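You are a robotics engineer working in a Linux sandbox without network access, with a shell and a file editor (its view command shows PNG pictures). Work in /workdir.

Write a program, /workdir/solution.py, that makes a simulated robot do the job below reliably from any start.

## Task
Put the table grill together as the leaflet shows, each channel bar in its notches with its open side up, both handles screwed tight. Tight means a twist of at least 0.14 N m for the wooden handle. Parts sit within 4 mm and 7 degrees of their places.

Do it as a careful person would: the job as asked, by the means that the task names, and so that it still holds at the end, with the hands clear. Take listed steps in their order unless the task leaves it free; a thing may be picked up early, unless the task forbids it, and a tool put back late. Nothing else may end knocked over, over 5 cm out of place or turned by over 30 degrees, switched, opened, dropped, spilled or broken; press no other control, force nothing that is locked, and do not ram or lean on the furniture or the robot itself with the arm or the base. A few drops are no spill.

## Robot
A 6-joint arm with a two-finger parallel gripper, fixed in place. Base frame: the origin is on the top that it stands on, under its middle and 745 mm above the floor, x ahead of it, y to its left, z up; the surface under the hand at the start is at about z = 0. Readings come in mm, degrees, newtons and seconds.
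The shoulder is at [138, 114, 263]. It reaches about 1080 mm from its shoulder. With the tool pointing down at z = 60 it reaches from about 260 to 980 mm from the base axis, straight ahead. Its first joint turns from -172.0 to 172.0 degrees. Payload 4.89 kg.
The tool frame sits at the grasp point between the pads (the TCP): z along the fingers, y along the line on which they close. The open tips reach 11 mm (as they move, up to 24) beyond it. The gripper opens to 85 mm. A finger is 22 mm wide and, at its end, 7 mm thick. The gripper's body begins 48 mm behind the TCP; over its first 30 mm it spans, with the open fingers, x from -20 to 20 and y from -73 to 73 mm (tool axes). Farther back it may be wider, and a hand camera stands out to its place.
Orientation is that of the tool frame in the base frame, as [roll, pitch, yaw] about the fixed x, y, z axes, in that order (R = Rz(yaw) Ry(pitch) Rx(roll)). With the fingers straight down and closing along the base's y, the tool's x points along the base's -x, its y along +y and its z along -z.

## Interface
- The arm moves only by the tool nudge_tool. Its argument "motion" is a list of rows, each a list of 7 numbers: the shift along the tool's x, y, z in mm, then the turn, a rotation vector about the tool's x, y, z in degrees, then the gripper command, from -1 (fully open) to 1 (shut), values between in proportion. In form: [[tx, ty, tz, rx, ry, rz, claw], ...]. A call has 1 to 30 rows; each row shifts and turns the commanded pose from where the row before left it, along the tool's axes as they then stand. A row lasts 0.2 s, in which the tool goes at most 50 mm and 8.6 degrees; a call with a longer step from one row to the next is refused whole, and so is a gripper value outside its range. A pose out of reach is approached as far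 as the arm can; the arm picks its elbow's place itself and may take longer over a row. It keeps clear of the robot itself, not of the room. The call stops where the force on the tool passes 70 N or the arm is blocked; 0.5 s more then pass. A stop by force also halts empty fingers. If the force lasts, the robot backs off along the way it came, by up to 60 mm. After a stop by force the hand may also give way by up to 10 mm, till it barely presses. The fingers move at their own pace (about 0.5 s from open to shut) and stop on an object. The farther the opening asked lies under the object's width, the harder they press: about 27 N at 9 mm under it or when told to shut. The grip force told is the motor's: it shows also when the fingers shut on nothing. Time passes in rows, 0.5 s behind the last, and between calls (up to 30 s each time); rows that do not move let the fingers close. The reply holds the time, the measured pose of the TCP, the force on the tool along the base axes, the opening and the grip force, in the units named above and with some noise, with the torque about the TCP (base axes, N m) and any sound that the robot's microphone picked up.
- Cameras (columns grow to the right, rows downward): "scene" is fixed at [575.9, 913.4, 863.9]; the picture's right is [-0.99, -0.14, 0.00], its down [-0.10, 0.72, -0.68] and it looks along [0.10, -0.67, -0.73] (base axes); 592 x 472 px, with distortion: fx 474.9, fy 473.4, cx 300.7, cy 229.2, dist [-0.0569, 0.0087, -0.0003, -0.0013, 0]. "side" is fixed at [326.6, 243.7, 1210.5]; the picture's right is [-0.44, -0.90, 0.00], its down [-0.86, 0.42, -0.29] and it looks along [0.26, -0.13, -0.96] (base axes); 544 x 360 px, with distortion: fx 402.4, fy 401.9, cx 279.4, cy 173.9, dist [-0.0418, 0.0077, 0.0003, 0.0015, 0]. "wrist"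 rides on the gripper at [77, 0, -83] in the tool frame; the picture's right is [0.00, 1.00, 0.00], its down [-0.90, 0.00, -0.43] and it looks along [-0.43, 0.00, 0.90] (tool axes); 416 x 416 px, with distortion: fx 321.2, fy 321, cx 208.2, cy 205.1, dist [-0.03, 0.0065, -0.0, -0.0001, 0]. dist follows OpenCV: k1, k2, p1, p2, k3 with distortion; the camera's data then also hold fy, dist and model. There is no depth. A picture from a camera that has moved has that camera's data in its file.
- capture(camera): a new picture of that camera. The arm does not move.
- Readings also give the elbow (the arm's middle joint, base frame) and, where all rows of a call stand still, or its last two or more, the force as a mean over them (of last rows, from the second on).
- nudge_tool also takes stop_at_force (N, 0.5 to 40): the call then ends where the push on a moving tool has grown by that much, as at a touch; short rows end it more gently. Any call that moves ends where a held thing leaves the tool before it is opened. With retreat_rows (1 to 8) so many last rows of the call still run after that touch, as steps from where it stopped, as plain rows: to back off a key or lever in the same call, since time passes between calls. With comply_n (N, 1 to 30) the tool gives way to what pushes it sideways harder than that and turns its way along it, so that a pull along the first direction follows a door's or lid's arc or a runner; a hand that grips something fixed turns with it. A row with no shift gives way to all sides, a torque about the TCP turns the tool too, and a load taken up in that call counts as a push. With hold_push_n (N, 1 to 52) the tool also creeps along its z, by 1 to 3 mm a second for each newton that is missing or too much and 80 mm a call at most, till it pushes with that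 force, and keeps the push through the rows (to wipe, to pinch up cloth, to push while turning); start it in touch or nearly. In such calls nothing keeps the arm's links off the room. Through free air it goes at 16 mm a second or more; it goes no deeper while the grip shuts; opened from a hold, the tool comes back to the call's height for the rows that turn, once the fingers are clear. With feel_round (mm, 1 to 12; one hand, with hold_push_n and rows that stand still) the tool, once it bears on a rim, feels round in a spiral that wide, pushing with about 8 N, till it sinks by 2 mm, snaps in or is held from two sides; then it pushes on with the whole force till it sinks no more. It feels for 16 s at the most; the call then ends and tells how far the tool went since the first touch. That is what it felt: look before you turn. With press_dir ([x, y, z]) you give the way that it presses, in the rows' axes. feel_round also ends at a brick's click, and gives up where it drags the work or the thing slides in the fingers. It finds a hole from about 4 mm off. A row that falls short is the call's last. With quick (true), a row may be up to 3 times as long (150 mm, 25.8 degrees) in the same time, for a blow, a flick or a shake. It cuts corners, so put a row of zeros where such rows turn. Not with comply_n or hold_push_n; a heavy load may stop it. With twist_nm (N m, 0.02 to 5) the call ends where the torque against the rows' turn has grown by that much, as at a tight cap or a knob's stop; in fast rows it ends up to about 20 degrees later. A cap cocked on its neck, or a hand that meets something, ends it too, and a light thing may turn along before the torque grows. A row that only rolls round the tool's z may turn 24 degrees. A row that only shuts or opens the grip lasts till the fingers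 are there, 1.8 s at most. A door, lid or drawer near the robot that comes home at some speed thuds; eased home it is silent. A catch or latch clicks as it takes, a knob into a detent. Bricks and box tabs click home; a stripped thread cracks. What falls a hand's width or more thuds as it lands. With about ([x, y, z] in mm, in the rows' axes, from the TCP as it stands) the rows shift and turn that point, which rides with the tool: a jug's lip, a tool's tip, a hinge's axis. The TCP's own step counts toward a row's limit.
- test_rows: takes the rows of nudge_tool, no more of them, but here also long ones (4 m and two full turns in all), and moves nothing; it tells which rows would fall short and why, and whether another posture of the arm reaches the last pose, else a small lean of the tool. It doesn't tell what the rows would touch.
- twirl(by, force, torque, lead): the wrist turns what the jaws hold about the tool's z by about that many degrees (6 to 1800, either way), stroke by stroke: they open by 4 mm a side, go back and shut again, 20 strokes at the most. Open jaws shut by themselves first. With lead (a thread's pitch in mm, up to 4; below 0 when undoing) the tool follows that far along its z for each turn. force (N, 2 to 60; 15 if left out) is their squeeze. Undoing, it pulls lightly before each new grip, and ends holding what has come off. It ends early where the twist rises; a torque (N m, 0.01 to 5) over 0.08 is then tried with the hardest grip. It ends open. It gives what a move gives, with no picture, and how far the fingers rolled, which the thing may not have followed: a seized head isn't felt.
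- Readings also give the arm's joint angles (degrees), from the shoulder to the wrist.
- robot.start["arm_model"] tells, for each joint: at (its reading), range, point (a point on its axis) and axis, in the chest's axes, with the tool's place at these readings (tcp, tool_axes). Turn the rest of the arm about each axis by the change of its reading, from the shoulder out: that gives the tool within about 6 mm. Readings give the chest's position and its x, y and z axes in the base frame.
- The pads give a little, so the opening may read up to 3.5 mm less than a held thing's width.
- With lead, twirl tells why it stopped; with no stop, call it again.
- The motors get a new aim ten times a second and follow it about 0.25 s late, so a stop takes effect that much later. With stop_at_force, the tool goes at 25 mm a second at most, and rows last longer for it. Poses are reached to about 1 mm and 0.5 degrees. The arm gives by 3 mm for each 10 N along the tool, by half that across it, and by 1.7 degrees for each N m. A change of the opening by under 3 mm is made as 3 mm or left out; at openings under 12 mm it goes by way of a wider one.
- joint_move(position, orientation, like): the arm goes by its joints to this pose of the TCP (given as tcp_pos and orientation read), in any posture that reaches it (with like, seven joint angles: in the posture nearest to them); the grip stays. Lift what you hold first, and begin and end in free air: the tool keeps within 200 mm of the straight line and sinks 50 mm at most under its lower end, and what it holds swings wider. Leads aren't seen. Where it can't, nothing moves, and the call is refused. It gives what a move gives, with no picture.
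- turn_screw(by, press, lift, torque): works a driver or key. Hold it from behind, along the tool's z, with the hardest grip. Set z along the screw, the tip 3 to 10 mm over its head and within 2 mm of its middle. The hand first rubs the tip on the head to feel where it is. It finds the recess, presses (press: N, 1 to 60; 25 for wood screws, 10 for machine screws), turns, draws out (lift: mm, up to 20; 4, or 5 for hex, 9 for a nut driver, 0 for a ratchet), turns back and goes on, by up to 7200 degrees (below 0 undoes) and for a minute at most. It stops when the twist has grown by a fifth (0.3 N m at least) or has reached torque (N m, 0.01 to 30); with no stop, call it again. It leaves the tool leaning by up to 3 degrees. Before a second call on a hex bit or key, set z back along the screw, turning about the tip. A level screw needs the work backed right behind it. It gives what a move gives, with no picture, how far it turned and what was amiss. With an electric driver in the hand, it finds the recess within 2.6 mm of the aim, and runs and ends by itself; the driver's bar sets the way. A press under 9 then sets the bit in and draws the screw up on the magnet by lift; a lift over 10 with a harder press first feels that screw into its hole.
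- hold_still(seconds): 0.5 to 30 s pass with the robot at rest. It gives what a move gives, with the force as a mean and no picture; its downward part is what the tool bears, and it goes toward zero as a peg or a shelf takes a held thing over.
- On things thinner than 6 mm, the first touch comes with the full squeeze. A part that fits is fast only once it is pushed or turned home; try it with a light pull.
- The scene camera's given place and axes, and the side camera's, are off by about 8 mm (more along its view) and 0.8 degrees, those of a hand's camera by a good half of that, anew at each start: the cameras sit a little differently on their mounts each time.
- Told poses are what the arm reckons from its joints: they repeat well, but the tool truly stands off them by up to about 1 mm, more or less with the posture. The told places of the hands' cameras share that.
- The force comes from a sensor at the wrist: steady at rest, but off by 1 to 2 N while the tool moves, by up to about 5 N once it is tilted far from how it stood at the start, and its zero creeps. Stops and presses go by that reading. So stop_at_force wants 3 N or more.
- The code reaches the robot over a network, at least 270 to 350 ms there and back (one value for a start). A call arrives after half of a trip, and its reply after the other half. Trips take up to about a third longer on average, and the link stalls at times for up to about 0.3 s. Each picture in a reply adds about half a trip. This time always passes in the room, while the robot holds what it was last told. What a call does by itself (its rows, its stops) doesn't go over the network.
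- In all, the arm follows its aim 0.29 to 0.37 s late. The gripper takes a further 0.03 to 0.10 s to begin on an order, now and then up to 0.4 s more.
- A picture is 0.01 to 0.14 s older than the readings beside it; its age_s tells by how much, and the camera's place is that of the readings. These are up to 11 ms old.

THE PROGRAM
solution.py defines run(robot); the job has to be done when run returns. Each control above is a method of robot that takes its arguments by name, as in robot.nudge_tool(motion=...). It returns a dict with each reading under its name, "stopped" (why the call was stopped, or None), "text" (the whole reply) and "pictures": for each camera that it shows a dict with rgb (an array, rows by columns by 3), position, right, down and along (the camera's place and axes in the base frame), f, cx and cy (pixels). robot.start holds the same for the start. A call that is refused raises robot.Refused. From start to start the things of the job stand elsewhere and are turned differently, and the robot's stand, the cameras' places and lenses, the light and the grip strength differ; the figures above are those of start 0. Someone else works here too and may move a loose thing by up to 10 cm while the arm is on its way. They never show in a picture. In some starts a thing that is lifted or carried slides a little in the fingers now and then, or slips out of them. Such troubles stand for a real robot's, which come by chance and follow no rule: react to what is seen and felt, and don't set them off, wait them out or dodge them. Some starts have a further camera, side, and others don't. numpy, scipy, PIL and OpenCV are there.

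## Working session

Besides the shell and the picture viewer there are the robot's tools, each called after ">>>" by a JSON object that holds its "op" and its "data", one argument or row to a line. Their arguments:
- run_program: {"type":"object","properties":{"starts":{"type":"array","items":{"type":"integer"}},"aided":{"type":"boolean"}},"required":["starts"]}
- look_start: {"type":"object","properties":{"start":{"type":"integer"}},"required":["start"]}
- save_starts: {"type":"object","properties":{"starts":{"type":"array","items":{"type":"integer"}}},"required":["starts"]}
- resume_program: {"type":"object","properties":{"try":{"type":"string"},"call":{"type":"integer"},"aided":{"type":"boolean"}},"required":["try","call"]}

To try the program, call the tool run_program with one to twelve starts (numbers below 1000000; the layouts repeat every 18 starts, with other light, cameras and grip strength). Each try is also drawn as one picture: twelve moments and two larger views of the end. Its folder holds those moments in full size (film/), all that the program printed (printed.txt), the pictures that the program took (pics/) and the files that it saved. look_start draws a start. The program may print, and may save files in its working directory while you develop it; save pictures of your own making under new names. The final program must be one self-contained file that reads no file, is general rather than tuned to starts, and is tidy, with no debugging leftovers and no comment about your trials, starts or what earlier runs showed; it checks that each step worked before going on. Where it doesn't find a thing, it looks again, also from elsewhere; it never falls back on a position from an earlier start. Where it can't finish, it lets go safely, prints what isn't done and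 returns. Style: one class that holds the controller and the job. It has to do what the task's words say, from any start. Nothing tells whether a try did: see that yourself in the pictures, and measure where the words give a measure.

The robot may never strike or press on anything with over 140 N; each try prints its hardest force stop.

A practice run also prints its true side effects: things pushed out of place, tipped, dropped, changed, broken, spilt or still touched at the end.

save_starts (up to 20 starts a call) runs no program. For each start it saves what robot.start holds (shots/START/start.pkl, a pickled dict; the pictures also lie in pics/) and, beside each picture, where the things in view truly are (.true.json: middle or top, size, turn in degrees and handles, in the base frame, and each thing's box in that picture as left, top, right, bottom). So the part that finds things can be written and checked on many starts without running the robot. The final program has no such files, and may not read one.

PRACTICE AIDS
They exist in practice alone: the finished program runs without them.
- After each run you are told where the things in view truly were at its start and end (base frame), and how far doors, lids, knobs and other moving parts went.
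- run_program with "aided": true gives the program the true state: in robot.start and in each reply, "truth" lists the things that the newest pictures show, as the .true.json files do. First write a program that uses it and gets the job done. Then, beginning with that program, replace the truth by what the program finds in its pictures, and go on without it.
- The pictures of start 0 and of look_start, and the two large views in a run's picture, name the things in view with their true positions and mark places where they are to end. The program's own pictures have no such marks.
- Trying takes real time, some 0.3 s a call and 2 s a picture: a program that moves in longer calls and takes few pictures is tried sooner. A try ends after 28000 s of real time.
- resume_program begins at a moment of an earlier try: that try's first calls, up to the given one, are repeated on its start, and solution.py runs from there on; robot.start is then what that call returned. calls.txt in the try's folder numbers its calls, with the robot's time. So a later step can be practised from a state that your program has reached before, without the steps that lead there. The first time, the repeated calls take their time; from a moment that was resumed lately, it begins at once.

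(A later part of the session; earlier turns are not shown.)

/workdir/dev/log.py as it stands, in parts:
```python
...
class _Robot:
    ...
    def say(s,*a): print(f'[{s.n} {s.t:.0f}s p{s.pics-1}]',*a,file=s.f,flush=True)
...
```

```bash
cd /workdir && cat src/c_vision.py src/d_room.py
```

```text
    # ------------------------------------------------------------------------------------- seeing

    @staticmethod
    def pose_of(picture):
        pose = frame(*picture["position"])
        pose[:3, :3] = Rotation.from_matrix(np.transpose([picture[k] for k in ("right", "down", "along")])).as_matrix()
        return pose

    def look(self, camera="wrist"):
        """A new picture with its camera's data."""
        picture = self.robot.capture(camera=camera)["pictures"][camera]
        logs = np.log(cv2.GaussianBlur(picture["rgb"].astype(np.float32), (0, 0), 0.7) + 8)
        shades = np.dstack([logs[..., 1], logs[..., 0] - logs[..., 1], logs[..., 1] - logs[..., 2]])
        view = SimpleNamespace(camera=camera, told=self.pose_of(picture), lens=picture, shades=shades,
                               clear=np.ones(logs.shape[:2], np.uint8))
        if camera == "wrist":
            view.clear = self.unhidden(view, self.tool() @ fingers(self.gap()), 14)
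        return view

    def eye(self, view):
        """The true pose of a view's camera, as far as its mount is known."""
        return view.told @ self.mounts[view.camera]

    def project(self, view, points, eye=None):
        """The pixels of points; those behind the camera land far outside the picture."""
        local = apply(inv(self.eye(view) if eye is None else eye), points)
        x, y = np.moveaxis(np.clip(local[..., :2] / np.maximum(local[..., 2:], 1e-3), -3, 3), -1, 0)
        lens, square = view.lens, x * x + y * y
        k1, k2, p1, p2 = lens["dist"][:4]
        gain = 1 + k1 * np.minimum(square, 1.5) + k2 * np.minimum(square, 1.5) ** 2
        return np.stack([lens["f"] * (x * gain + 2 * p1 * x * y + p2 * (square + 2 * x * x)) + lens["cx"],
                         lens["fy"] * (y * gain + 2 * p2 * x * y + p1 * (square + 2 * y * y)) + lens["cy"]], -1)

    def unhidden(self, view, shape, margin):
        """The mask of a view's pixels that neither the fingers nor this shape cover."""
        covered = np.zeros_like(view.clear)
        for one in shape:
            points = apply(one, CUBE)
            points = (points[:, None] + points[None]).reshape(-1, 3) / 2
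            points = points[apply(inv(self.eye(view)), points)[:, 2] > 15]
            if len(points):
                cv2.fillConvexPoly(covered, cv2.convexHull(self.project(view, points).astype(np.int32)), 1)
        return view.clear & ~cv2.dilate(covered, np.ones((2 * margin + 1,) * 2, np.uint8))

    @staticmethod
    def sample(image, pixels, method=cv2.INTER_LINEAR):
        return cv2.remap(image, pixels.astype(np.float32), None, method)

    def learn_tint(self, views):
        """Finds the table's hue in one camera: that of the warmest large area in the arm's reach."""
        floor = self.grid((self.shoulder[0], self.shoulder[1]), 850, 10)
        hues = np.vstack([self.sample(view.shades, self.project(view, floor), cv2.INTER_NEAREST)[
            self.sample(view.clear, self.project(view, floor), cv2.INTER_NEAREST) > 0] for view in views])[:, 1:]
        tint = hues[np.argsort(hues.sum(1))[int(0.7 * len(hues)):int(0.85 * len(hues))]].mean(0)
        for _ in range(4):
            tint = np.median(hues[norm(hues - tint, axis=1) < 0.08], axis=0)
        self.tints[views[0].camera] = tint

    def colours(self, view):
        """How much each pixel is grey, red, wood, brass or table, from 0 to 1."""
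        red, yellow = np.moveaxis(view.shades[..., 1:] - self.tints[view.camera], -1, 0)
        return np.dstack([ramp(-red - yellow, 0.07, 0.19), ramp(red - 0.5 * yellow, 0.06, 0.18),
                          ramp(yellow - 0.7 * abs(red), 0.03, 0.11), ramp(yellow, 0.33, 0.5),
                          ramp(-np.hypot(red, yellow), -0.1, -0.05)]).astype(np.float32)

    @staticmethod
    def grid(middle, reach, step):
        """A square of points on the table, rows along y and columns along x."""
        offsets = np.arange(-reach, reach + step / 2, step)
        x, y = np.meshgrid(middle[0] + offsets, middle[1] + offsets)
        return np.dstack([x, y, np.zeros_like(x)])

    def chart(self, views, masks, points):
        """The colours at these points, mostly from the steepest views; NaN where none shows them."""
        total = weights = 0
        for view, mask in zip(views, masks):
            pixels, rays = self.project(view, points), self.eye(view)[:3, 3] - points
            weight = self.sample(mask, pixels, cv2.INTER_NEAREST) * (rays[..., 2] / norm(rays, axis=-1)) ** 10
            total = total + weight[..., None].astype(np.float32) * self.sample(self.colours(view), pixels)
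            weights = weights + weight[..., None].astype(np.float32)
        return total / np.where(weights > 0, weights, np.nan)

    def locate(self, kind, views, middle, reach, step, known=(), pull=0.0):
        """The likely poses of things of one kind near a place, as (score, pose), the best first. The
        pull is what a score counts less for each mm from that place."""
        patches = LOOKS[kind]
        size = int(np.ceil(max(np.hypot(max(map(abs, p[2:4])), max(map(abs, p[4:6]))) for p in patches) / step))
        points = self.grid(middle, reach + size * step, step)
        masks = [self.unhidden(view, self.solid(known), 2) for view in views]
        charts = {z: np.nan_to_num(self.chart(views, masks, points + [0, 0, z]), nan=0.3)
                  for z in {patch[1] for patch in patches}}
        best, yaws = np.full(points.shape[:2], -1.0, np.float32), np.zeros(points.shape[:2])
        local = self.grid((0, 0), size * step, step)
        for yaw in np.arange(0, 360 / len(variants(kind, np.eye(4))), np.clip(130 / size, 3, 6)):
            x, y, _ = np.moveaxis(apply(frame(rz=-yaw), local) / step, -1, 0)
            kernels = {}
            for colour, z, x0, x1, y0, y1, weight in patches:
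                inside = (ramp(np.minimum(x - x0 / step, x1 / step - x), -0.5, 0.5)
                          * ramp(np.minimum(y - y0 / step, y1 / step - y), -0.5, 0.5))
                kernels[colour, z] = kernels.get((colour, z), 0) + weight * inside / inside.sum()
            score = sum(cv2.filter2D(charts[z][..., colour], -1, kernel.astype(np.float32))
                        for (colour, z), kernel in kernels.items())
            yaws[score > best] = yaw
            best = np.maximum(best, score)
        found = []
        best[abs(points[..., :2] - middle[:2]).max(-1) > reach] = -1
        while best.max() > 0.3 and len(found) < 16:
            cell = np.unravel_index((best - pull * norm(points[..., :2] - middle[:2], axis=-1)).argmax(), best.shape)
            pose = frame(*points[cell], rz=yaws[cell])
            found.append((float(best[cell]), pose))
            best[(abs(apply(inv(pose), points)[..., :2]) < EXTENTS[kind][:2] + 6).all(-1)] = -1
        return found

    def edge_profiles(self, kind, pose, view, others, offsets):
        """For each visible point on a thing's edges: the picture's edge strength across that edge,
        and how far the edge moves with the six steps of the thing and the six of the camera."""
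        eye, (local, directions) = self.eye(view), EDGES[kind]
        points = apply(pose, local)
        pixels = self.project(view, points)
        along = self.project(view, apply(pose, local + directions)) - pixels
        mask = cv2.erode(view.clear, np.ones((7, 7), np.uint8), borderValue=0)
        seen = self.sample(mask, pixels[None], cv2.INTER_NEAREST)[0] > 0
        seen &= norm(along, axis=1) * norm(points - eye[:3, 3], axis=1) > 0.3 * view.lens["f"]
        seen[seen] = ~hidden_by(np.vstack([pose @ SHAPES[kind], others]), eye[:3, 3], points[seen])
        if not seen.any():
            return np.zeros((0, len(offsets))), np.zeros((0, 12))
        local, points, pixels = local[seen], points[seen], pixels[seen]
        along = along[seen] / norm(along[seen], axis=1, keepdims=True)
        across = along[:, ::-1] * [1, -1]
        lines = pixels[:, None] + offsets[:, None] * across[:, None]
        shades = sum(self.sample(view.shades, lines + k * along[:, None], cv2.INTER_CUBIC) for k in (-1.5, 0, 1.5)) / 3
        strength = norm(np.gradient(shades, offsets, axis=1) * [1, 3, 3], axis=-1)
        strength = strength / (strength + 0.08) * self.sample(mask, lines, cv2.INTER_NEAREST)
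        moved = [self.project(view, apply(stepped(pose, step), local)) for step in 0.1 * np.eye(6)]
        moved += [self.project(view, points, stepped(eye, step)) for step in 0.1 * np.eye(6)]
        return strength, ((np.array(moved) - pixels) * across).sum(-1).T / 0.1

    def fit(self, kind, pose, views, spread, others=(), mount_spread=(0,) * 6):
        """Moves a thing, within about the spread of its six steps, until its edges lie on those in
        the views; with a mount spread, the camera's mount is corrected too. Gives the pose and how
        well the edges agree, from 0 to 1."""
        spread, camera = np.r_[spread, mount_spread], views[0].camera
        mount, others = self.mounts[camera], self.solid(others)
        state, result, agreement = np.zeros(12), pose, 0.0
        for reach, blurs in ((40, (5, 2.5, 1.2)), (8, (1.2,))):
            offsets = np.arange(-reach, reach + 0.1, 0.5)
            strength, slopes = map(np.vstack, zip(*[self.edge_profiles(kind, result, view, others, offsets)
                                                    for view in views]))
            if len(strength) < 12:
                break
            change, agreement = self.align(strength, slopes * spread, offsets, state, blurs)
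            state = state + change
            result = stepped(pose, (state * spread)[:6])
            self.mounts[camera] = stepped(mount, (state * spread)[6:])
        return result, agreement

    @staticmethod
    def align(strength, slopes, offsets, state, blurs):
        """The change of the state (in spreads) that brings most edge points onto strong edges."""
        rows, change = np.arange(len(strength)), np.zeros(len(state))

        def columns(shifts):
            return np.clip(np.rint(2 * (shifts - offsets[0])).astype(int), 0, len(offsets) - 1)

        _, gains, directions = np.linalg.svd(slopes, full_matrices=False)
        for blur in blurs:
            soft = gaussian_filter1d(strength, 2 * blur, axis=1) - 0.5 * gaussian_filter1d(strength, 6 * blur, axis=1)
            for direction in 3 * list(directions[gains > 1]):
                pace = min(0.3 * blur / abs(slopes @ direction).max(), 0.2)
                trials = change + np.outer(np.arange(-40, 41) * pace, direction)
                scores = soft[rows, columns(trials @ slopes.T)].sum(1) - 0.15 * ((state + trials) ** 2).sum(1)
                change = trials[scores.argmax()]
        before, after = np.roll(strength, 1, axis=1), np.roll(strength, -1, axis=1)
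        peaks = strength * ((strength > before) & (strength >= after))
        places = offsets + 0.25 * (after - before) / np.maximum(2 * strength - before - after, 1e-6)
        for width in (1.5, 1.2, 1.0, 0.8, 0.8, 0.8):
            votes = peaks * np.exp(-0.5 * ((offsets - (slopes @ change)[:, None]) / width) ** 2)
            weights, targets = 0.5 * votes.max(1) ** 2, places[rows, votes.argmax(1)]
            change = np.linalg.solve(slopes.T * weights @ slopes + np.eye(len(state)),
                                     slopes.T @ (weights * np.where(weights > 1e-4, targets, 0)) - state)
        return change, float(votes.max(1).mean())

    @staticmethod
    def solid(things):
        """The shape that these things make together."""
        return np.vstack([np.zeros((0, 4, 4))] + [thing.pose @ SHAPES[thing.kind] for thing in things])

    # ----------------------------------------------------------------------------------- the room

    def bare_table(self, views):
        """The cells of the room's chart in which these views show the table's top."""
        bare = self.chart(views, [view.clear for view in views], self.floor)[..., TABLE] > 0.5
        return cv2.morphologyEx(bare.astype(np.uint8), cv2.MORPH_OPEN, np.ones((3, 3)))

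    def measure_table(self, bare):
        """Finds the table's outline, as a flat box, round its bare parts and the robot's foot."""
        wide = cv2.morphologyEx(bare, cv2.MORPH_OPEN, np.ones((6, 6)))
        _, areas, sizes, _ = cv2.connectedComponentsWithStats(cv2.dilate(wide, np.ones((15, 15))))
        if len(sizes) < 2:
            raise RuntimeError("no table in sight")
        top = (areas == 1 + sizes[1:, cv2.CC_STAT_AREA].argmax()) & (bare > 0) | (norm(self.floor, axis=-1) < 100)
        middle, (length, width), angle = cv2.minAreaRect(self.floor[top][:, :2].astype(np.float32))
        self.table = frame(*middle, rz=angle) @ box(-length / 2, length / 2, -width / 2, width / 2, -1, 1)

    def behind_walls(self):
        """The cells beyond the table's far edges, at any of which a wall may stand."""
        cells, shoulder = apply(inv(self.table), self.floor), apply(inv(self.table), self.shoulder[None])[0]
        halves = norm(self.table[:3, :3], axis=0)
        return np.any([(side * cells[..., axis] > 1) & ((1 - side * shoulder[axis]) * halves[axis] > 400)
                       for axis, side in product((0, 1), (-1, 1))], axis=0)

    def room_around(self, things):
        """How far each cell of the chart lies from these things' outlines."""
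        spaces = [(abs(apply(inv(thing.pose), self.floor))[..., :2] - EXTENTS[thing.kind][:2]).max(-1)
                  for thing in things]
        return np.min(spaces, axis=0)

    def chart_heights(self, bare):
        """Gives a height to all that covers the table and is no part of the kit: the broader, the taller.
        What is very broad, like the leaflet, is taken to lean back from its front edge."""
        on_table = abs(apply(inv(self.table), self.floor)).max(-1) < 1
        covered = (on_table & (bare == 0) & (self.room_around(self.things) > 25)).astype(np.uint8)
        covered = cv2.morphologyEx(covered, cv2.MORPH_OPEN, np.ones((3, 3)))
        covered = cv2.morphologyEx(covered, cv2.MORPH_CLOSE, np.ones((5, 5)))
        depths = CELL * cv2.distanceTransform(covered, cv2.DIST_L2, 5)
        count, areas = cv2.connectedComponents(covered)
        x, y, _ = np.moveaxis(apply(inv(self.firebox.pose), self.floor), -1, 0)
        heights = np.zeros(bare.shape, np.float32)
        for area in (areas == index for index in range(1, count)):
            heights[area] = min(TALLEST, 4 * depths[area].max())
            if np.ptp(x[area]) > 300 and y[area].mean() > 0:
                fronts = np.where(abs(x[area][:, None] - x[area]) < 20, y[area], np.inf).min(1)
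                heights[area] = np.minimum(TALLEST, 2 * (y[area] - fronts))
        heights[norm(self.floor, axis=-1) < 260] = np.minimum(heights[norm(self.floor, axis=-1) < 260], 135)
        self.heights = np.where(self.behind_walls(), 5000, cv2.dilate(heights, np.ones((3, 3))))

    def cells(self, points):
        """The indices of the chart's cells under these points."""
        index = np.clip(np.rint((points[..., :2] - self.floor[0, 0, :2]) / CELL).astype(int), 0, len(self.floor) - 1)
        return index[..., 1], index[..., 0]

    def clearance(self, joints, gap, things, load=None):
        """For each posture, how far the arm, the hand and the points of its load stay from the room
        and from these things."""
        hand = hand_points(round(gap)) if load is None else np.vstack([hand_points(round(gap)), load])
        links = links_for(joints, self.shoulder)[1:]
        points = np.concatenate([apply(link, own) for link, own in zip(links, [*LIMBS, hand])], axis=-2)
        space = points[..., 2] - self.heights[self.cells(points)]
        low = points[..., 2] < 200
        points, nearest = points[low], space[low]
        for thing in things:
            local = apply(inv(thing.pose), points)
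            near = (abs(local) < EXTENTS[thing.kind] + 30).all(-1)
            nearest[near] = np.minimum(nearest[near], distance_to(SHAPES[thing.kind], local[near]))
        space[low] = nearest
        return space.min(-1)
```

```bash
cd /workdir && cat src/e_motion.py; cat dev/log.py
```

```text
    # ------------------------------------------------------------------------------------- moving

    def rows(self, path):
        return [[*steps(start, end).tolist(), self.claw] for start, end in pairwise([self.tool(), *path])]

    def follow(self, path, **options):
        """Moves through these poses, one for each row, and checks that the load is still there."""
        self.reading = self.robot.nudge_tool(motion=self.rows(path), **options)
        if self.held and self.gap() < max(self.held.width - 5, self.held.width / 2):
            self.held = None
            raise RuntimeError("it slipped out of the fingers")

    def set_gap(self, gap):
        self.claw = float(1 - 2 * gap / 85)
        self.follow([self.tool()])

    def glide(self, curve, speed=42.0):
        """Follows a curve of poses, given for 0 to 1, starting and ending gently."""
        shares = np.linspace(0, 1, 25)
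        strides = np.array([steps(start, end) for start, end in pairwise(map(curve, shares))])
        rows = np.r_[0, np.maximum(norm(strides[:, :3], axis=1) / speed, norm(strides[:, 3:], axis=1) / 7).cumsum()]
        for begin, end in pairwise(np.linspace(0, rows[-1], 2 + int(rows[-1] / 26))):
            ticks = np.arange(int(end - begin) + 4) + 0.5
            pace = np.minimum(1, np.minimum(ticks / 2.5, ticks[::-1] / 3.5))
            path = [curve(share) for share in np.interp(begin + (end - begin) * pace.cumsum() / pace.sum(), rows, shares)]
            self.follow(path)
            if self.reading["stopped"] or distance(self.tool(), path[-1]) > 10:
                raise RuntimeError(f"the arm did not arrive: {self.reading['stopped'] or 'out of reach'}")

    def slide(self, goal, speed=25.0):
        """Moves the tool along a straight line."""
        start = self.tool()
        self.glide(lambda share: stepped(start, share * steps(start, goal)), speed)

    def feel_towards(self, goal, pace, force):
        """Moves straight towards a pose by so many mm for each row, and tells whether it touched."""
        start = self.tool()
        count = 1 + int(distance(start, goal) / pace)
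        path = [stepped(start, share * steps(start, goal)) for share in np.arange(1, count + 1) / count]
        for first in range(0, count, 30):
            self.follow(path[first:first + 30], stop_at_force=force)
            if self.reading["stopped"]:
                return True
        return False

    def can_reach(self, pose):
        """Asks the robot whether it could take this pose without meeting itself."""
        joints = np.linspace(*joints_for(np.array([self.tool(), pose]), self.shoulder), 13)[1:]
        text = self.robot.test_rows(motion=self.rows(links_for(joints, self.shoulder)[-1]))["text"]
        return "fall short" not in text

    def posture_above(self, pose, level):
        """The joint angles that raise a pose to a level, drawn in or out as far as the reach requires."""
        outward = (pose[:2, 3] - self.shoulder[:2]) / norm(pose[:2, 3] - self.shoulder[:2])
        shifts = np.arange(-240, 241, 15)
        joints = joints_for(frame(*np.outer(outward, shifts), level - pose[2, 3]) @ pose, self.shoulder)
        return joints[np.argmin(strain(joints) + abs(shifts) / 20)]

    def travel(self, goal):
        """Goes to a pose in free air: up, across at the lowest level that is clear, and down."""
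        start, held = self.tool(), self.held
        load = held and apply(inv(held.grasp), EDGES[held.thing.kind][0][::3])
        things = self.others(held and held.thing)
        ends = joints_for(np.array([start, goal]), self.shoulder)
        margins = np.minimum(self.clearance(ends, self.gap(), things, load), 12) - 3
        for level in range(int(min(start[2, 3], goal[2, 3])), 640, 35):
            first, last = (self.posture_above(pose, level) if level > pose[2, 3] + 5 else joints
                           for pose, joints in zip((start, goal), ends))
            legs = [(a, b, margin) for a, b, margin in ((ends[0], first, margins[0]), (first, last, 25),
                                                        (last, ends[1], margins[1])) if not np.allclose(a, b, atol=0.01)]
            if np.isfinite([first, last]).all() and all(
                    self.clearance(np.linspace(a, b, 2 + int(abs(b - a) @ JOINT_SWEEP / 35)), self.gap(), things,
                                   load).min() >= margin for a, b, margin in legs):
                for a, b, _ in legs:
                    self.glide(lambda share, a=a, b=b: links_for(a + share * (b - a), self.shoulder)[-1])
                return
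        raise RuntimeError("no free way for the arm")

    # ----------------------------------------------------------------------------------- planning

    def doubt(self, count):
        """Random costs that grow with each setback, so that a new attempt goes another way."""
        return self.random.uniform(0, 0.8 * min(self.setbacks, 4), count)

    def look_at(self, point, reach, unlike=()):
        """Takes a picture of a point from that far away, as steeply as the arm can, and from another
        side than these views."""
        lean, bearing, roll = combinations((0, 12, 24, 36, 48), range(0, 360, 30), range(0, 360, 30))
        eyes = frame(*point, ry=lean, rz=bearing) @ frame(z=reach, rx=180, rz=roll - bearing) @ frame(rx=-6)
        poses = eyes @ inv(self.camera)
        joints = joints_for(poses, self.shoulder)
        costs = np.where(bearing > 30 * lean, np.inf, lean / 12) + 3 * strain(joints) + self.doubt(len(poses))
        costs += np.nan_to_num(abs(joints - joints_for(self.tool(), self.shoulder)).max(-1) / 50)
        for view in unlike:
            costs += 5 * ramp(distance(eyes, view.told), 0.55 * reach, 0)
            costs += 2 * ramp(np.vecdot(eyes[:, :3, 0], view.told[:3, 0]), 0, 1)
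        if self.gap() < 80:
            self.set_gap(85)
        for index in np.argsort(costs)[:np.isfinite(costs).sum()]:
            if self.clearance(joints[index], 85, self.things) > 35 and self.can_reach(poses[index]):
                self.travel(poses[index])
                return self.look()
        raise RuntimeError("no place to look from")

    def effort(self, poses):
        """The cost of the postures in which the tool comes down to these poses."""
        strains = [strain(joints_for(raised(poses, height), self.shoulder)) for height in (0, 50)]
        return 2 * np.maximum(*strains) + 7 * (1 + poses[..., 2, 2])

    def tightness(self, pose, gap, things):
        """The cost of coming down to a pose with little room for the hand; infinite with none."""
        space = self.clearance(joints_for(raised(pose, np.array([0, 15, 50])), self.shoulder), gap, things).min()
        return 3 * ramp(space, 4, 0) ** 2 if space > 0.3 else np.inf

    def plan(self, thing, targets, extras=0.0, limit=np.inf):
        """The best way to grip a thing and the best of the target poses to take it to, each of which
        may have an extra cost; None if there is none under the limit."""
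        ways = GRIPS[thing.kind]
        costs = ways.cost + self.effort(thing.pose @ ways.approach) + self.doubt(len(ways))
        ways, costs = ways[costs < limit], costs[costs < limit]
        totals = costs[:, None] + self.effort(targets @ ways.hold[:, None]) + extras
        best = None
        for i in np.argsort(totals.min(1, initial=np.inf)):
            if totals[i].min() >= limit:
                break
            pick = thing.pose @ ways[i].approach
            totals[i] += self.tightness(pick, ways[i].opening, self.things)
            for j in np.argsort(totals[i])[:8]:
                if totals[i, j] >= limit:
                    break
                place = targets[j] @ ways[i].hold
                total = totals[i, j] + self.tightness(place, ways[i].release, self.others(thing))
                if total < limit and self.can_reach(pick) and self.can_reach(place):
                    best, limit = (ways[i], targets[j]), total - 0.2
        return best

    def free_spots(self, thing, kind):
        """Poses on the bare table, in easy reach, for a thing that is then of this kind; and their costs."""
        on_table = abs(apply(inv(self.table), self.floor)).max(-1) < 0.97
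        room = np.minimum(CELL * cv2.distanceTransform((on_table & (self.heights == 0)).astype(np.uint8), cv2.DIST_L2, 5),
                          self.room_around(self.others(thing)))
        cells = self.floor[::4, ::4]
        cells = cells[(room[::4, ::4] > 40) & (abs(norm(cells[..., :2] - self.shoulder[:2], axis=-1) - 570) < 190)]
        spots = frame(cells[:, :1], cells[:, 1:2], rz=np.arange(0, 360, 30)).reshape(-1, 4, 4)
        outline = combinations(np.linspace(-1, 1, 9), (-1, 1), (0,)).T * EXTENTS[kind]
        space = room[self.cells(apply(spots, outline))].min(-1)
        costs = distance(spots, thing.pose) / 400 + 4 * ramp(space, 110, 30)
        best = [index for index in np.argsort(costs) if space[index] > 30][:144]
        return spots[best], costs[best]


# ======================= development logger (not part of the final program) =======================
import pickle as _pk, time as _time, traceback as _tb
np.set_printoptions(suppress=True, linewidth=220, precision=1)
_KIND={'table grill firebox':'firebox','ember pan':'pan','grease gutter':'gutter','notched rail':'rail','wind shield':'shield','channel bar':'bar','wooden handle':'handle'}
class _Robot:
    def __init__(s,r): s.r=r; s.start=r.start; s.Refused=r.Refused; s.n=0; s.pics=0; s.truth=r.start.get('truth'); s.t=r.start.get('t',0); s.f=open('log.txt','w'); s.views=[]
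    def say(s,*a): print(f'[{s.n} {s.t:.0f}s p{s.pics-1}]',*a,file=s.f,flush=True)
    def __getattr__(s,name):
        def call(**kw):
            r=getattr(s.r,name)(**kw); s.n+=1; s.t=r.get('t',s.t)
            if name=='capture': s.pics+=1; s.truth=r.get('truth')
            extra={k:v for k,v in r.items() if k not in('stopped','text','t','tcp_pos','orientation','contact_force','moment','finger_gap','finger_force','joint angles','elbow','mean force','chest position','chest axes','pictures','taken','truth') and not k.startswith('joints allow')}
            if name=='test_rows':
                if 'fall short' in r['text']: s.say('  test_rows',r['text'][:160])
            elif name!='capture' and (r['stopped'] or extra or 'out of reach' in r['text'] or len(kw)>1 or 'heard' in r['text'] or 'sound' in r['text']):
                s.say('  ',name,{k:v for k,v in kw.items() if k!='motion'},(r['stopped'] or '')[:90],r['tcp_pos'],'F',r['contact_force'],r['moment'],'gap',r['finger_gap'],extra or '','SHORT' if 'out of reach' in r['text'] else '',[l for l in r['text'].split('\n') if 'heard' in l or 'sound' in l] or '')
            return r
        return call
class Logged(GrillAssembly):
    def err(s,kind,pose):
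        tr=s.robot.truth
        if not tr: return ''
        tr=tr['things'] if isinstance(tr,dict) else tr
        c=[t for t in tr if _KIND.get(t['name'])==('handle' if kind=='upright' else kind)]
        if not c: return 'no truth'
        mid=apply(pose,np.array([[0,0,EXTENTS[kind][2]/2]]))[0]
        t=min(c,key=lambda t:norm(mid-t['centre'])); yaw=t['yaw']+(90 if kind=='bar' else 180 if kind=='handle' else 0); m=360 if kind in('handle','firebox') else 180
        return f"ERR {pose[:3,:3].T@(mid-t['centre'])} {(heading(pose)-yaw+m/2)%m-m/2:.1f} tilt {t['tilt']}"
    def look(s,camera='wrist'):
        v=super().look(camera); v.index=s.robot.pics-1
        s.robot.views.append(dict(index=v.index,camera=camera,reading={k:s.reading[k] for k in('tcp_pos','orientation','finger_gap')},truth=s.robot.truth,mounts=dict(s.mounts),tints=dict(s.tints),
            things=[dict(kind=t.kind,pose=t.pose,seat=t.seat,base=t.base and t.base.kind,held=bool(s.held and s.held.thing is t)) for t in s.things],grasp=s.held and s.held.grasp))
        return v
    def fit(s,kind,pose,views,spread,*a,**k):
        p,q=super().fit(kind,pose,views,spread,*a,**k); s.robot.say('   fit',kind,len(views),f'q={q:.2f} moved',steps(pose,p),s.err(kind,p) if len(views)==1 else ''); return p,q
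    def locate(s,kind,views,*a,**k):
        f=super().locate(kind,views,*a,**k); s.robot.say('   locate',kind,[round(x[0],2) for x in f[:11]],s.err(kind,f[0][1]) if f and len(views)==1 else ''); return f
    def plan(s,thing,targets,*a,**k):
        t0=_time.process_time(); p=super().plan(thing,targets,*a,**k)
        if p:
            w=p[0]; z=w.hold[:3,2]
            s.robot.say('  plan',thing.kind,len(targets),f'cost {w.cost:.1f} x {w.hold[0,3]:.0f} z {w.hold[2,3]:.0f} tilt {np.degrees(np.arcsin(w.hold[2,0])):.0f} mis',steps(w.hold,w.approach)[3:],'open',w.opening,'q',joints_for(thing.pose@w.approach,s.shoulder).round(),joints_for(p[1]@w.hold,s.shoulder).round(),f'{_time.process_time()-t0:.1f}s')
        else: s.robot.say('  plan',thing.kind,len(targets),'NONE',f'{_time.process_time()-t0:.1f}s')
        return p
    def set_gap(s,gap):
        super().set_gap(gap)
        if gap==0: s.robot.say('   shut',s.gap(),s.reading['finger_force'],s.reading['contact_force'])
    def feel_towards(s,goal,pace,force):
        r=super().feel_towards(goal,pace,force); s.robot.say('   felt',r,(s.tool()-goal)[:3,3],steps(goal,s.tool())[3:]); return r
    def dump(s):
        _pk.dump(dict(views=s.robot.views,heights=s.heights,table=s.table,mounts=s.mounts,tints=s.tints,things=[dict(kind=t.kind,pose=t.pose,seat=t.seat,base=t.base and t.base.kind) for t in s.things]),open('state.pkl','wb'))
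def _wrap(name):
    base=getattr(Logged,name)
    def f(s,*a,**k):
        s.robot.say(name.upper(),*[x.kind+str(x.pose[:3,3]) if hasattr(x,'kind') else x for x in a if isinstance(x,str) or hasattr(x,'kind')])
        try: r=base(s,*a,**k)
        except Exception as e: s.robot.say('!!',name,repr(e)); raise
        if isinstance(r,(bool,np.bool_)) and name!='pick' or r is False: s.robot.say(' ->',name,r)
        return r
    setattr(Logged,name,f)
for _n in 'survey calibrate find pick put_down insert screw_on is_seated advance recover'.split():
    if hasattr(Logged,_n): _wrap(_n)
def job(g): g.run()
def run(robot):
    g=Logged(_Robot(robot))
    try: job(g)
    except Exception: g.robot.say(_tb.format_exc()); print(_tb.format_exc()[-700:])
    g.robot.say('END cpu',round(_time.process_time())); g.dump()
```

```bash
cd /workdir && cat src/f_job.py
```

```text
    # ------------------------------------------------------------------------------------ finding

    def sweep(self):
        """Takes pictures of all the table that is in reach, from high up."""
        counts = np.ceil(2 * norm(self.table[:3, :2], axis=0) / 350).astype(int)
        x, y = combinations(*[(2 * np.arange(count) + 1) / count - 1 for count in counts])
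        stations = list(apply(self.table, np.c_[x, y, 0 * x]))
        views = []
        while stations:
            station = stations.pop(int(np.argmin(norm(stations - self.tool()[:3, 3], axis=1))))
            outward = (station - self.shoulder) * [1, 1, 0]
            if norm(outward) > 150:
                try:
                    views.append(self.look_at(station + outward * (np.clip(norm(outward), 300, 980) / norm(outward) - 1), 500))
                except RuntimeError as problem:
                    print(f"part of the table was not seen: {problem}")
        if not views:
            raise RuntimeError("the table cannot be seen")
        return views

    def survey(self, views):
        """Finds the firebox and every part that is not yet on it, and charts what else is in the way."""
        bare = self.bare_table(views)
        self.measure_table(bare)
        self.things = [thing for thing in self.things if self.firebox is thing or self.firebox is thing.base]
        middle, reach = self.table[:3, 3], abs(self.table[:2, :2]).sum(1).max()
        for kind, count in (("firebox", 1), ("rack", 1), ("pan", 1), ("gutter", 1), ("bar", 8), ("handle", 2), ("upright", 2)):
            count -= sum(thing.kind == kind or (kind in HANDLES and thing.kind in HANDLES) for thing in self.things)
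            found = self.locate(kind, views, middle, reach, 3 if kind in HANDLES else 4, self.things) if count > 0 else []
            for score, pose in [one for one in found if abs(apply(inv(self.table), one[1][None, :3, 3])).max() < 1][:count]:
                if score > SURE:
                    self.adopt(self.add(kind, pose), views)
        if self.firebox is None:
            raise RuntimeError("the firebox was not found")
        self.chart_heights(bare)

    def adopt(self, thing, views):
        """Takes in a newly found thing, and what stands in it."""
        if thing.kind == "firebox":
            self.firebox = thing
        if thing.kind not in HANDLES:
            thing.pose, _ = self.fit(thing.kind, thing.pose, views, [5, 5, 0, 0, 0, 2], self.others(thing))
        if thing.kind == "rack":
            for kind, slot in RACK_SLOTS:
                pose, agreement = self.fit(kind, thing.pose @ slot, views, [5, 1, 0, 1, 0, 0.5], self.things)
                if agreement > CLEAR_EDGES:
                    self.add(kind, pose, thing)

    def calibrate(self):
        """Measures the firebox and the hand camera's mount together, from several sides."""
        views = []
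        for x in (0, 60, -60, 0):
            views.append(self.look_at(apply(self.firebox.pose, np.array([[x, 0, 60]]))[0], 300, views))
        for _ in range(2):
            pose, agreement = self.fit("firebox", self.firebox.pose, views, [5, 5, 0.5, 0.05, 0.05, 1.5],
                                       self.others(self.firebox), [4, 4, 5, 0.5, 0.5, 0.5])
            self.relocate(self.firebox, pose)
        if agreement < CLEAR_EDGES:
            raise RuntimeError("the firebox could not be measured")

    def measure(self, thing, view, spread):
        """Corrects a thing's pose from a view in which it is expected, and tells whether it is there."""
        pose, agreement = self.fit(thing.kind, thing.pose, [view], spread, self.others(thing))
        if agreement > CLEAR_EDGES:
            self.relocate(thing, pose)
        return agreement > CLEAR_EDGES

    def sight(self, thing, view, reach):
        """Finds a thing again in a view, even if it has been moved by this much; tells whether it did."""
        if thing.base is not None:
            return self.measure(thing.base, view, [3, 3, 0.5, 0.1, 0.1, 1]) and self.measure(thing, view, [4, 1.5, 1, 2, 0.5, 0.5])
        known = [other for other in self.others(thing) if other.base is not thing]
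        found = self.locate(thing.kind, [view], thing.pose[:3, 3], reach, 1.5 if thing.kind in HANDLES else 2.5, known, 0.001)
        if not found or found[0][0] < 0.4:
            return False
        self.relocate(thing, min(variants(thing.kind, found[0][1]), key=lambda pose: abs(steps(thing.pose, pose)[5])))
        return thing.kind in HANDLES or self.measure(thing, view, [3, 3, 0.3, 0.1, 0.1, 2])

    def find(self, thing):
        """Goes to look at a thing, if need be from several sides."""
        views = []
        for reach in (170 + 1.2 * EXTENTS[thing.kind][0], 400, 400):
            views.append(self.look_at(thing.pose[:3, 3] + [0, 0, EXTENTS[thing.kind][2] / 2], reach, views))
            if self.sight(thing, views[-1], 125):
                return
        raise RuntimeError(f"the {thing.kind} is not where it was")

    # ----------------------------------------------------------------------------------- handling

    def pick(self, thing, way):
        """Grips a thing and lifts it."""
        self.set_gap(way.opening)
        self.travel(raised(thing.pose @ way.approach, 50))
        expected = thing.pose
        if not self.sight(thing, self.look(), 110) or distance(thing.pose, expected) > 12 or abs(steps(expected, thing.pose)[5]) > 12:
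            return False
        goal = thing.pose @ way.approach
        self.slide(raised(goal, EXTENTS[thing.kind][2] - way.hold[2, 3] + 30), 15)
        if self.feel_towards(goal, 4, 6) and distance(self.tool(), goal) > 3:
            raise RuntimeError("the fingers met something")
        grasp = way.hold @ inv(way.approach) @ inv(thing.pose) @ self.tool()
        self.set_gap(0)
        if abs(self.gap() - way.width) > min(3, way.width / 2):
            raise RuntimeError("the fingers did not shut on it")
        grasp[:3, :3] = way.hold[:3, :3]
        self.held = SimpleNamespace(thing=thing, grasp=grasp, width=way.width, release=way.release)
        thing.base = None
        self.slide(raised(self.tool(), 45), 15)
        return True

    def let_go(self):
        """Opens the fingers and raises them off the thing."""
        held, self.held = self.held, None
        held.thing.pose = self.tool() @ inv(held.grasp)
        self.set_gap(held.release)
        self.slide(raised(self.tool(), 50), 15)

    def put_down(self, target):
        """Sets the held thing down on the table."""
        goal = target @ self.held.grasp
        self.travel(raised(goal, 40))
        self.slide(raised(goal, 12), 15)
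        if not self.feel_towards(raised(goal, -12), 1.5, 4):
            raise RuntimeError("it did not reach the table")
        thing = self.held.thing
        self.let_go()
        thing.pose = target

    def hover(self, seat, height):
        """Brings the held thing over its seat, measures both, and gives the tool's pose at the seat."""
        held = self.held
        self.travel(raised(self.firebox.pose @ seat @ held.grasp, height))
        view = self.look()
        held.thing.pose = self.tool() @ inv(held.grasp)
        if not self.measure(self.firebox, view, [2, 2, 0.5, 0.1, 0.1, 0.5]):
            raise RuntimeError("the firebox is not where it was")
        if held.thing.kind not in HANDLES and self.measure(held.thing, view, [3, 0.7, 1.5, 0.3, 1.5, 0.4]):
            held.grasp = inv(held.thing.pose) @ self.tool()
        return self.firebox.pose @ seat @ held.grasp

    def insert(self, seat):
        """Lowers the held part into its seat and lets go."""
        thing = self.held.thing
        goal = self.hover(seat, 45)
        self.slide(raised(goal, 38), 15)
        self.feel_towards(raised(goal, 14), 4, 5) or self.feel_towards(raised(goal, -8), 1.5, 5)
        self.let_go()
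        thing.base = self.firebox

    def screw_on(self, seat):
        """Sets the held handle on its stud and screws it tight."""
        thing = self.held.thing
        goal = self.hover(seat, 45)
        self.slide(raised(goal, 18), 15)
        self.feel_towards(goal, 1.2, 4)
        self.follow([self.tool()] * 5, hold_push_n=8, feel_round=4)
        if self.tool()[2, 3] - goal[2, 3] > 6.5:
            raise RuntimeError("the handle did not find its stud")
        self.held = None
        thing.pose, thing.base = self.firebox.pose @ seat, self.firebox
        for _ in range(4):
            self.reading = self.robot.twirl(by=720, force=15, torque=0.25, lead=1.25)
            if self.reading["stopped"]:
                break
        self.set_gap(44)
        self.slide(raised(self.tool(), 50), 15)

    def is_seated(self, thing, seat):
        """Looks at a part on the firebox and tells whether it sits in its seat."""
        view = self.look_at((self.firebox.pose @ seat)[:3, 3], 150 + 1.1 * EXTENTS[thing.kind][0])
        if thing.kind in HANDLES:
            return True
        if not (self.measure(self.firebox, view, [2, 2, 1, 0.1, 0.1, 0.5]) and self.measure(thing, view, [4, 2, 3, 2, 1.5, 1])):
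            raise RuntimeError(f"the {thing.kind} is not on the firebox")
        error = steps(self.firebox.pose @ seat, thing.pose)
        return norm(error[:3]) < 3.2 and norm(error[3:]) < 5

    def advance(self, kind, seat):
        """Moves one part of this kind on towards its seat, and tells whether it now sits there."""
        loose = [thing for thing in self.things if thing.seat is None and thing.kind in (HANDLES if kind in HANDLES else [kind])]
        if not loose:
            raise RuntimeError("none is in sight")
        thing = loose[np.argmin([norm(one.pose[:3, 3] - self.shoulder) / 150 - 9 * (one.base is self.firebox) - 6 * (one.kind == "upright")
                                 for one in loose] + self.doubt(len(loose)))]
        self.find(thing)
        direct = thing.kind == kind and self.plan(thing, variants(kind, self.firebox.pose @ seat), limit=DIRECT[kind])
        if direct:
            way, target = direct
            seat = inv(self.firebox.pose) @ target
            if not self.pick(thing, way):
                return False
            (self.screw_on if kind == "upright" else self.insert)(seat)
            if self.is_seated(thing, seat):
                thing.seat = seat
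            return thing.seat is not None
        spots, costs = self.free_spots(thing, kind)
        standing = thing.kind == "handle" and self.plan(thing, spots @ STAND_UP, costs)
        plan = standing or self.plan(thing, *self.free_spots(thing, thing.kind))
        if not plan:
            raise RuntimeError("there is no way to grip it")
        if self.pick(thing, plan[0]):
            self.put_down(plan[1])
            if standing:
                thing.kind, thing.pose = "upright", plan[1] @ inv(STAND_UP)
        return False

    def recover(self):
        """Frees the hand after a setback."""
        if self.held:
            thing = self.held.thing
            self.slide(raised(self.tool(), 40), 15)
            spots, costs = self.free_spots(thing, thing.kind)
            self.put_down(spots[np.argmin(costs + self.effort(spots @ self.held.grasp))])
        else:
            self.set_gap(min(85, self.gap() + 8))
            self.slide(raised(self.tool(), 50), 15)

    def prepare(self):
        """Gets to know the table, the kit and the hand camera."""
        view = self.look("scene")
        self.learn_tint([view])
        self.measure_table(self.bare_table([view]))
        self.heights = np.where(self.behind_walls(), 5000, TALLEST)
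        views = self.sweep()
        self.learn_tint(views)
        self.survey(views)
        self.calibrate()
        self.survey(views)

    def run(self):
        self.prepare()
        for index, (name, kind, seat) in enumerate(STEPS):
            self.setbacks, lost = 0, False
            for _ in range(ATTEMPTS):
                try:
                    if lost:
                        self.recover()
                        self.survey(self.sweep())
                        lost = False
                    if self.advance(kind, seat):
                        break
                except (RuntimeError, self.robot.Refused) as problem:
                    print(f"{name}: {problem}")
                    self.setbacks, lost = self.setbacks + 1, True
            else:
                print("not done:", ", ".join(step[0] for step in STEPS[index:]))
                return
        print("the grill is put together")


def run(robot):
    GrillAssembly(robot).run()
```

```bash
cd /workdir && python3 - <<'E'
import re
s=open('dev/log.py').read()
s=s.replace("and not k.startswith('joints allow')}","and not k.startswith(('joints allow','hardest press','stops so far','stopped in row'))}\n            hp=[v for k,v in r.items() if k.startswith('hardest press')]\n            if hp and hp!=s.__dict__.get('hp'): s.hp=hp; s.say('!!!! ARM PRESS',hp,r.get('joint angles'),r['tcp_pos'],r['orientation'])")
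open('dev/log.py','w').write(s)
E
cat > dev/lg.sh <<'E'
#!/bin/bash
# usage: lg.sh run_dir [from] [to]
sed -E "s/\{'hardest press[^}]*\}//; s/\{'stopped in row[^}]*\}//; s/the push on the tool grew by the force asked for/PUSH/; s/  +/ /g" runs/$1/log.txt | sed -n "${2:-1},${3:-9999}p" | cut -c1-${W:-190}
E
chmod +x dev/lg.sh; grep -n -m2 "hardest" runs/015_start4/log.txt | cut -c1-400; wc -l runs/015_start*/log.txt
```

```text
96:[135 357s p25]    nudge_tool {'stop_at_force': 4} stopped in row 16: the arm was blocked (hand on something outside); the commanded pose is  [475.9, -47.8, 30.4] F [1.9, -0.7, -2.1] [0.14, 0.22, -0.03] gap 28.1 {'the wrist leant on something, up to 51 N': '', 'hardest press of base, trunk or arm so far': '42 N', 'stops so far': 1, 'stopped in row 16': 'the arm was blocked (hand on something out
98:[136 358s p25]    nudge_tool {}  [475.9, -47.8, 30.3] F [2.4, -0.7, -1.7] [0.14, 0.25, 0.0] gap 46.5 {'the wrist leant on something, up to 10 N': '', 'hardest press of base, trunk or arm so far': '42 N', 'stops so far': 1}  
   153 runs/015_start0/log.txt
   110 runs/015_start1/log.txt
   110 runs/015_start2/log.txt
   438 runs/015_start3/log.txt
   529 runs/015_start4/log.txt
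   150 runs/015_start5/log.txt
  1490 total
```

```bash
cd /workdir && dev/lg.sh 015_start4 70 125
```

```text
[93 183s p20] nudge_tool {'stop_at_force': 4} stopped in row 8: the force on the tool changed by as much as was asked; the commanded pos [371.7, -292.6, 120.8] F [0.0, 0.0, 1.3] [-0.02, -0.0
[93 183s p20] felt True [-0.5 0.3 12.2] [ 0.1 -0.4 0.1]
[94 192s p20] nudge_tool {'hold_push_n': 8, 'feel_round': 4} stopped in row 5: it sank and bears again, or is held from two sides; the commanded pose i [369.5, -296.9, 114.7] F [-0.1, -1.5, 
[95 235s p20] twirl {'by': 720, 'force': 15, 'torque': 0.25, 'lead': 1.25} [371.3, -292.1, 111.8] F [0.4, -0.6, 0.5] [0.07, 0.03, 0.0] gap 41.2 {'fingers rolled': 720.0, 'strokes': 5} 
[96 286s p20] twirl {'by': 720, 'force': 15, 'torque': 0.25, 'lead': 1.25} the twist at the wrist rose to the torque asked for [371.5, -291.4, 110.1] F [0.7, -1.0, 0.3] [0.14, 0.09, 0.0] gap
[98 289s p20] IS_SEATED upright[ 371.6 -292.6 64.8]
[102 293s p21] -> is_seated True
[102 293s p21] -> advance True
[102 293s p21] ADVANCE upright
[102 293s p21] FIND handle[ 744. -104.1 0. ]
[107 302s p22] locate handle [0.97] ERR [1.2 1.7 0. ] -1.1 tilt 91
[109 302s p22] plan handle 144 cost 0.0 x -12 z 30 tilt -30 mis [ 0. -0. -0.] open 48 q [ -30. 49. 87. 123. 62. -115.] [-16. 48. 93. 82. 104. -8.] 0.1s
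[109 302s p22] PICK handle[ 743.5 -104.6 0. ]
[114 316s p23] locate handle [0.73] ERR [12.1 -3.3 -0. ] 91.7 tilt 91
[114 316s p23] -> pick False
[114 316s p23] -> advance False
[114 316s p23] ADVANCE upright
[114 316s p23] FIND handle[ 761. -156.1 0. ]
[119 324s p24] locate handle [0.99] ERR [ 0.9 -0.4 -0. ] 91.7 tilt 91
[123 324s p24] plan handle 144 cost 0.0 x -8 z 30 tilt -20 mis [-0. 0. -0.] open 48 q [ -31. 51. 80. 121. 72. -119.] [-27. 53. 89. 72. 87. 1.] 0.1s
[123 324s p24] PICK handle[ 757.5 -167.1 0. ]
[126 331s p25] locate handle [0.56, 0.31] ERR [12.5 0.3 0. ] 86.9 tilt 91
[128 337s p25] nudge_tool {'stop_at_force': 6} [756.9, -164.0, 30.5] F [2.4, -0.4, 1.2] [0.0, 0.3, 0.11] gap 47.9 
[128 337s p25] felt False [-0.5 -0.4 0.5] [-0. -0.1 -0. ]
[129 339s p25] shut 28.1 30.4 [2.6, -0.7, 1.5]
[130 341s p25] PUT_DOWN
[135 357s p25] nudge_tool {'stop_at_force': 4} stopped in row 16: the arm was blocked (hand on something outside); the commanded pose is [475.9, -47.8, 30.4] F [1.9, -0.7, -2.1] [0.14, 0.22,
[135 357s p25] felt True [1.4 0.2 6.9] [ 0.4 -0.3 -0.2]
[136 358s p25] nudge_tool {} [475.9, -47.8, 30.3] F [2.4, -0.7, -1.7] [0.14, 0.25, 0.0] gap 46.5 {'the wrist leant on something, up to 10 N': '', 'hardest press of base, trunk or arm so far'
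[137 361s p25] nudge_tool {} [475.3, -47.6, 79.8] F [2.8, -0.8, -2.5] [0.21, 0.36, 0.02] gap 46.5 
[137 361s p25] -> advance False
[137 361s p25] ADVANCE upright
[137 361s p25] FIND upright[460. -40.1 0. ]
[138 362s p25] nudge_tool {} [475.3, -47.6, 79.7] F [2.2, -0.4, -2.4] [0.18, 0.33, 0.03] gap 85.1 
[140 366s p25] nudge_tool {} [502.8, -65.0, 109.9] F [1.8, -0.8, -0.4] [0.12, 0.24, -0.02] gap 85.1 
[141 366s p26] locate upright [0.96] ERR [-1.2 -0.1 0. ] -36.0 tilt 0
[143 366s p26] plan upright 12 cost 0.0 x 0 z 44 tilt 0 mis [ 0. 0. -0.] open 50 q [-25. 22. 140. 162. 90. -19.] [-34. 44. 81. 124. 90. -94.] 0.0s
[143 366s p26] PICK upright[461. -40.6 0. ]
[144 368s p26] nudge_tool {} [502.7, -64.9, 109.8] F [2.2, -0.8, -0.2] [0.12, 0.28, -0.01] gap 50.5 
[145 370s p26] nudge_tool {} [502.6, -64.7, 128.0] F [2.3, -1.1, -0.4] [0.15, 0.3, -0.03] gap 50.5 
[146 373s p26] nudge_tool {} [461.1, -40.8, 128.3] F [0.6, -0.7, 0.2] [0.09, 0.08, 0.0] gap 50.5 
[147 375s p26] nudge_tool {} [461.1, -40.8, 93.6] F [0.3, 0.1, 0.8] [-0.02, 0.02, 0.01] gap 50.5 
[148 375s p27] locate upright [0.83] ERR [-6.7 3.4 0. ] -36.0 tilt 0
[149 377s p27] nudge_tool {} [454.5, -39.0, 84.5] F [1.1, -0.4, 0.5] [0.06, 0.14, -0.01] gap 50.5 
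[150 380s p27] nudge_tool {'stop_at_force': 6} [454.3, -40.0, 43.1] F [-0.1, -0.1, 0.2] [0.0, -0.03, 0.01] gap 50.5 
[150 380s p27] felt False [-0.2 -0.4 -0.5] [-0.1 -0.1 -0.1]
[151 382s p27] nudge_tool {} [454.3, -40.0, 43.1] F [-0.5, -0.3, 0.7] [0.01, -0.07, 0.0] gap 27.7 
[151 382s p27] shut 27.7 30.6 [-0.5, -0.3, 0.7]
[152 384s p27] nudge_tool {} [454.4, -40.2, 88.5] F [0.4, -0.8, 0.3] [0.09, 0.05, -0.02] gap 27.7 
[152 384s p27] SCREW_ON
[153 387s p27] nudge_tool {} [454.7, -40.0, 192.9] F [0.6, 0.1, -0.5] [-0.04, 0.07, -0.02] gap 27.7 
[154 390s p27] nudge_tool {} [727.1, -295.0, 191.8] F [-0.3, 0.7, -0.4] [-0.12, -0.07, 0.0] gap 27.7 
[155 392s p27] nudge_tool {} [728.1, -292.9, 153.0] F [1.1, 0.0, 0.3] [-0.02, 0.14, -0.01] gap 27.7 
[156 392s p28] fit firebox 1 q=0.50 moved [-1.1 -0. 0.2 -0. 0. 0.2] ERR [-1.7 1. -1.5] 0.1 tilt 0
[157 395s p28] nudge_tool {} [729.2, -293.6, 126.6] F [1.1, -0.3, 0.1] [0.02, 0.14, 0.0] gap 27.7 
[158 397s p28] nudge_tool {'stop_at_force': 4} stopped in row 9: the force on the tool changed by as much as was asked; the commanded pos [728.9, -293.6, 120.3] F [1.2, -0.6, 1.5] [0.04, 0.1
```

```bash
cd /workdir && grep -n "rear rail\|firebox is not\|71\.\|out of reach\|SHORT\|ADVANCE" runs/015_start4/log.txt | cut -c1-150 | head -50; cat runs/015_start4/printed.txt | head -30
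```

```text
46:[47 81s p15] ADVANCE upright
49:[54 96s p16]   plan handle 144 cost 0.0 x -17 z 28 tilt 45 mis [0. 0. 0.] open 48 q [ -6.  36. 117. 117. 118. -33.] [  2.  36. 136. 171. 135.  92.]
59:[69 136s p17] ADVANCE upright
70:[93 183s p20]    nudge_tool {'stop_at_force': 4} stopped in row 8: the force on the tool changed by as much as was asked; the commanded pos [371.7,
73:[95 235s p20]    twirl {'by': 720, 'force': 15, 'torque': 0.25, 'lead': 1.25}  [371.3, -292.1, 111.8] F [0.4, -0.6, 0.5] [0.07, 0.03, 0.0] gap 41.2
74:[96 286s p20]    twirl {'by': 720, 'force': 15, 'torque': 0.25, 'lead': 1.25} the twist at the wrist rose to the torque asked for [371.5, -291.4, 1
75:[98 289s p20] IS_SEATED upright[ 371.6 -292.6   64.8]
78:[102 293s p21] ADVANCE upright
86:[114 316s p23] ADVANCE upright
101:[137 361s p25] ADVANCE upright
134:[166 508s p28]    nudge_tool {}  [771.2, -317.8, 160.5] F [1.1, -0.4, -0.1] [0.06, 0.11, 0.0] gap 85.1 {'hardest press of base, trunk or arm so fa
135:[167 510s p28]    nudge_tool {}  [771.5, -317.1, 126.8] F [1.4, -0.3, 0.4] [0.04, 0.14, 0.02] gap 85.1 {'hardest press of base, trunk or arm so fa
138:[168 510s p29] ADVANCE pan
140:[170 513s p29]    nudge_tool {}  [771.5, -316.9, 161.3] F [1.1, 0.4, -0.3] [-0.04, 0.12, 0.02] gap 85.1 {'hardest press of base, trunk or arm so f
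151:[179 533s p31]    nudge_tool {}  [77.0, -355.8, 71.8] F [1.9, -0.2, 0.5] [0.01, 0.22, 0.03] gap 25.7 {'hardest press of base, trunk or arm so far'
177:[195 563s p33] ADVANCE pan
214:[220 605s p37] ADVANCE pan
251:[245 644s p41] ADVANCE gutter
267:[257 664s p43]    nudge_tool {}  [603.8, -1.8, 71.9] F [-0.1, 0.2, -1.1] [-0.04, -0.03, 0.0] gap 32.0 {'hardest press of base, trunk or arm so far
288:[270 687s p45] ADVANCE gutter
295:[276 692s p46]    nudge_tool {}  [592.3, -171.9, 304.8] F [-1.3, -0.2, -0.1] [0.01, -0.2, 0.01] gap 47.9 {'hardest press of base, trunk or arm so 
325:[295 725s p49] ADVANCE gutter
362:[320 765s p53] ADVANCE rail
364:[322 769s p53]    nudge_tool {}  [313.1, -291.2, 271.0] F [-0.3, 0.7, 0.9] [-0.08, -0.11, 0.02] gap 85.1 {'hardest press of base, trunk or arm so 
368:[325 769s p54] PICK rail[ 271.7 -316.1    8.5]
393:[342 808s p56] IS_SEATED rail[ 550.4 -244.    71.8]
400:[346 813s p57] ADVANCE rail
402:[348 817s p57]    nudge_tool {}  [360.6, -319.3, 271.3] F [0.6, -0.1, 0.3] [0.0, 0.03, -0.02] gap 84.8 {'hardest press of base, trunk or arm so fa
407:[354 821s p58]    nudge_tool {}  [361.0, -319.1, 271.0] F [0.4, -0.3, 0.3] [0.04, 0.02, -0.03] gap 15.8 {'hardest press of base, trunk or arm so f
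438:[374 861s p61] ADVANCE rail
475:[399 906s p65] ADVANCE rail
497:[415 929s p68] !! insert RuntimeError('the firebox is not where it was')
498:[415 929s p68] !! advance RuntimeError('the firebox is not where it was')
503:[417 936s p68] !! put_down RuntimeError('the arm did not arrive: out of reach')
504:[417 936s p68] !! recover RuntimeError('the arm did not arrive: out of reach')
528:[427 957s p68] !! recover RuntimeError('the arm did not arrive: out of reach')
rear rail: the firebox is not where it was
rear rail: the arm did not arrive: out of reach
rear rail: the arm did not arrive: stopped in row 6: the force on the tool passed its limit at 71 N (the readings are from after the stop); the commanded pose is now the measured one
rear rail: the arm did not arrive: stopped in row 5: the force on the tool passed its limit at 99 N (the readings are from after the stop); the commanded pose is now the measured one
rear rail: it slipped out of the fingers
rear rail: the arm did not arrive: out of reach
not done: rear rail, wind shield, channel bar 1, channel bar 2, channel bar 3, channel bar 4, channel bar 5, channel bar 6, channel bar 7, channel bar 8
```

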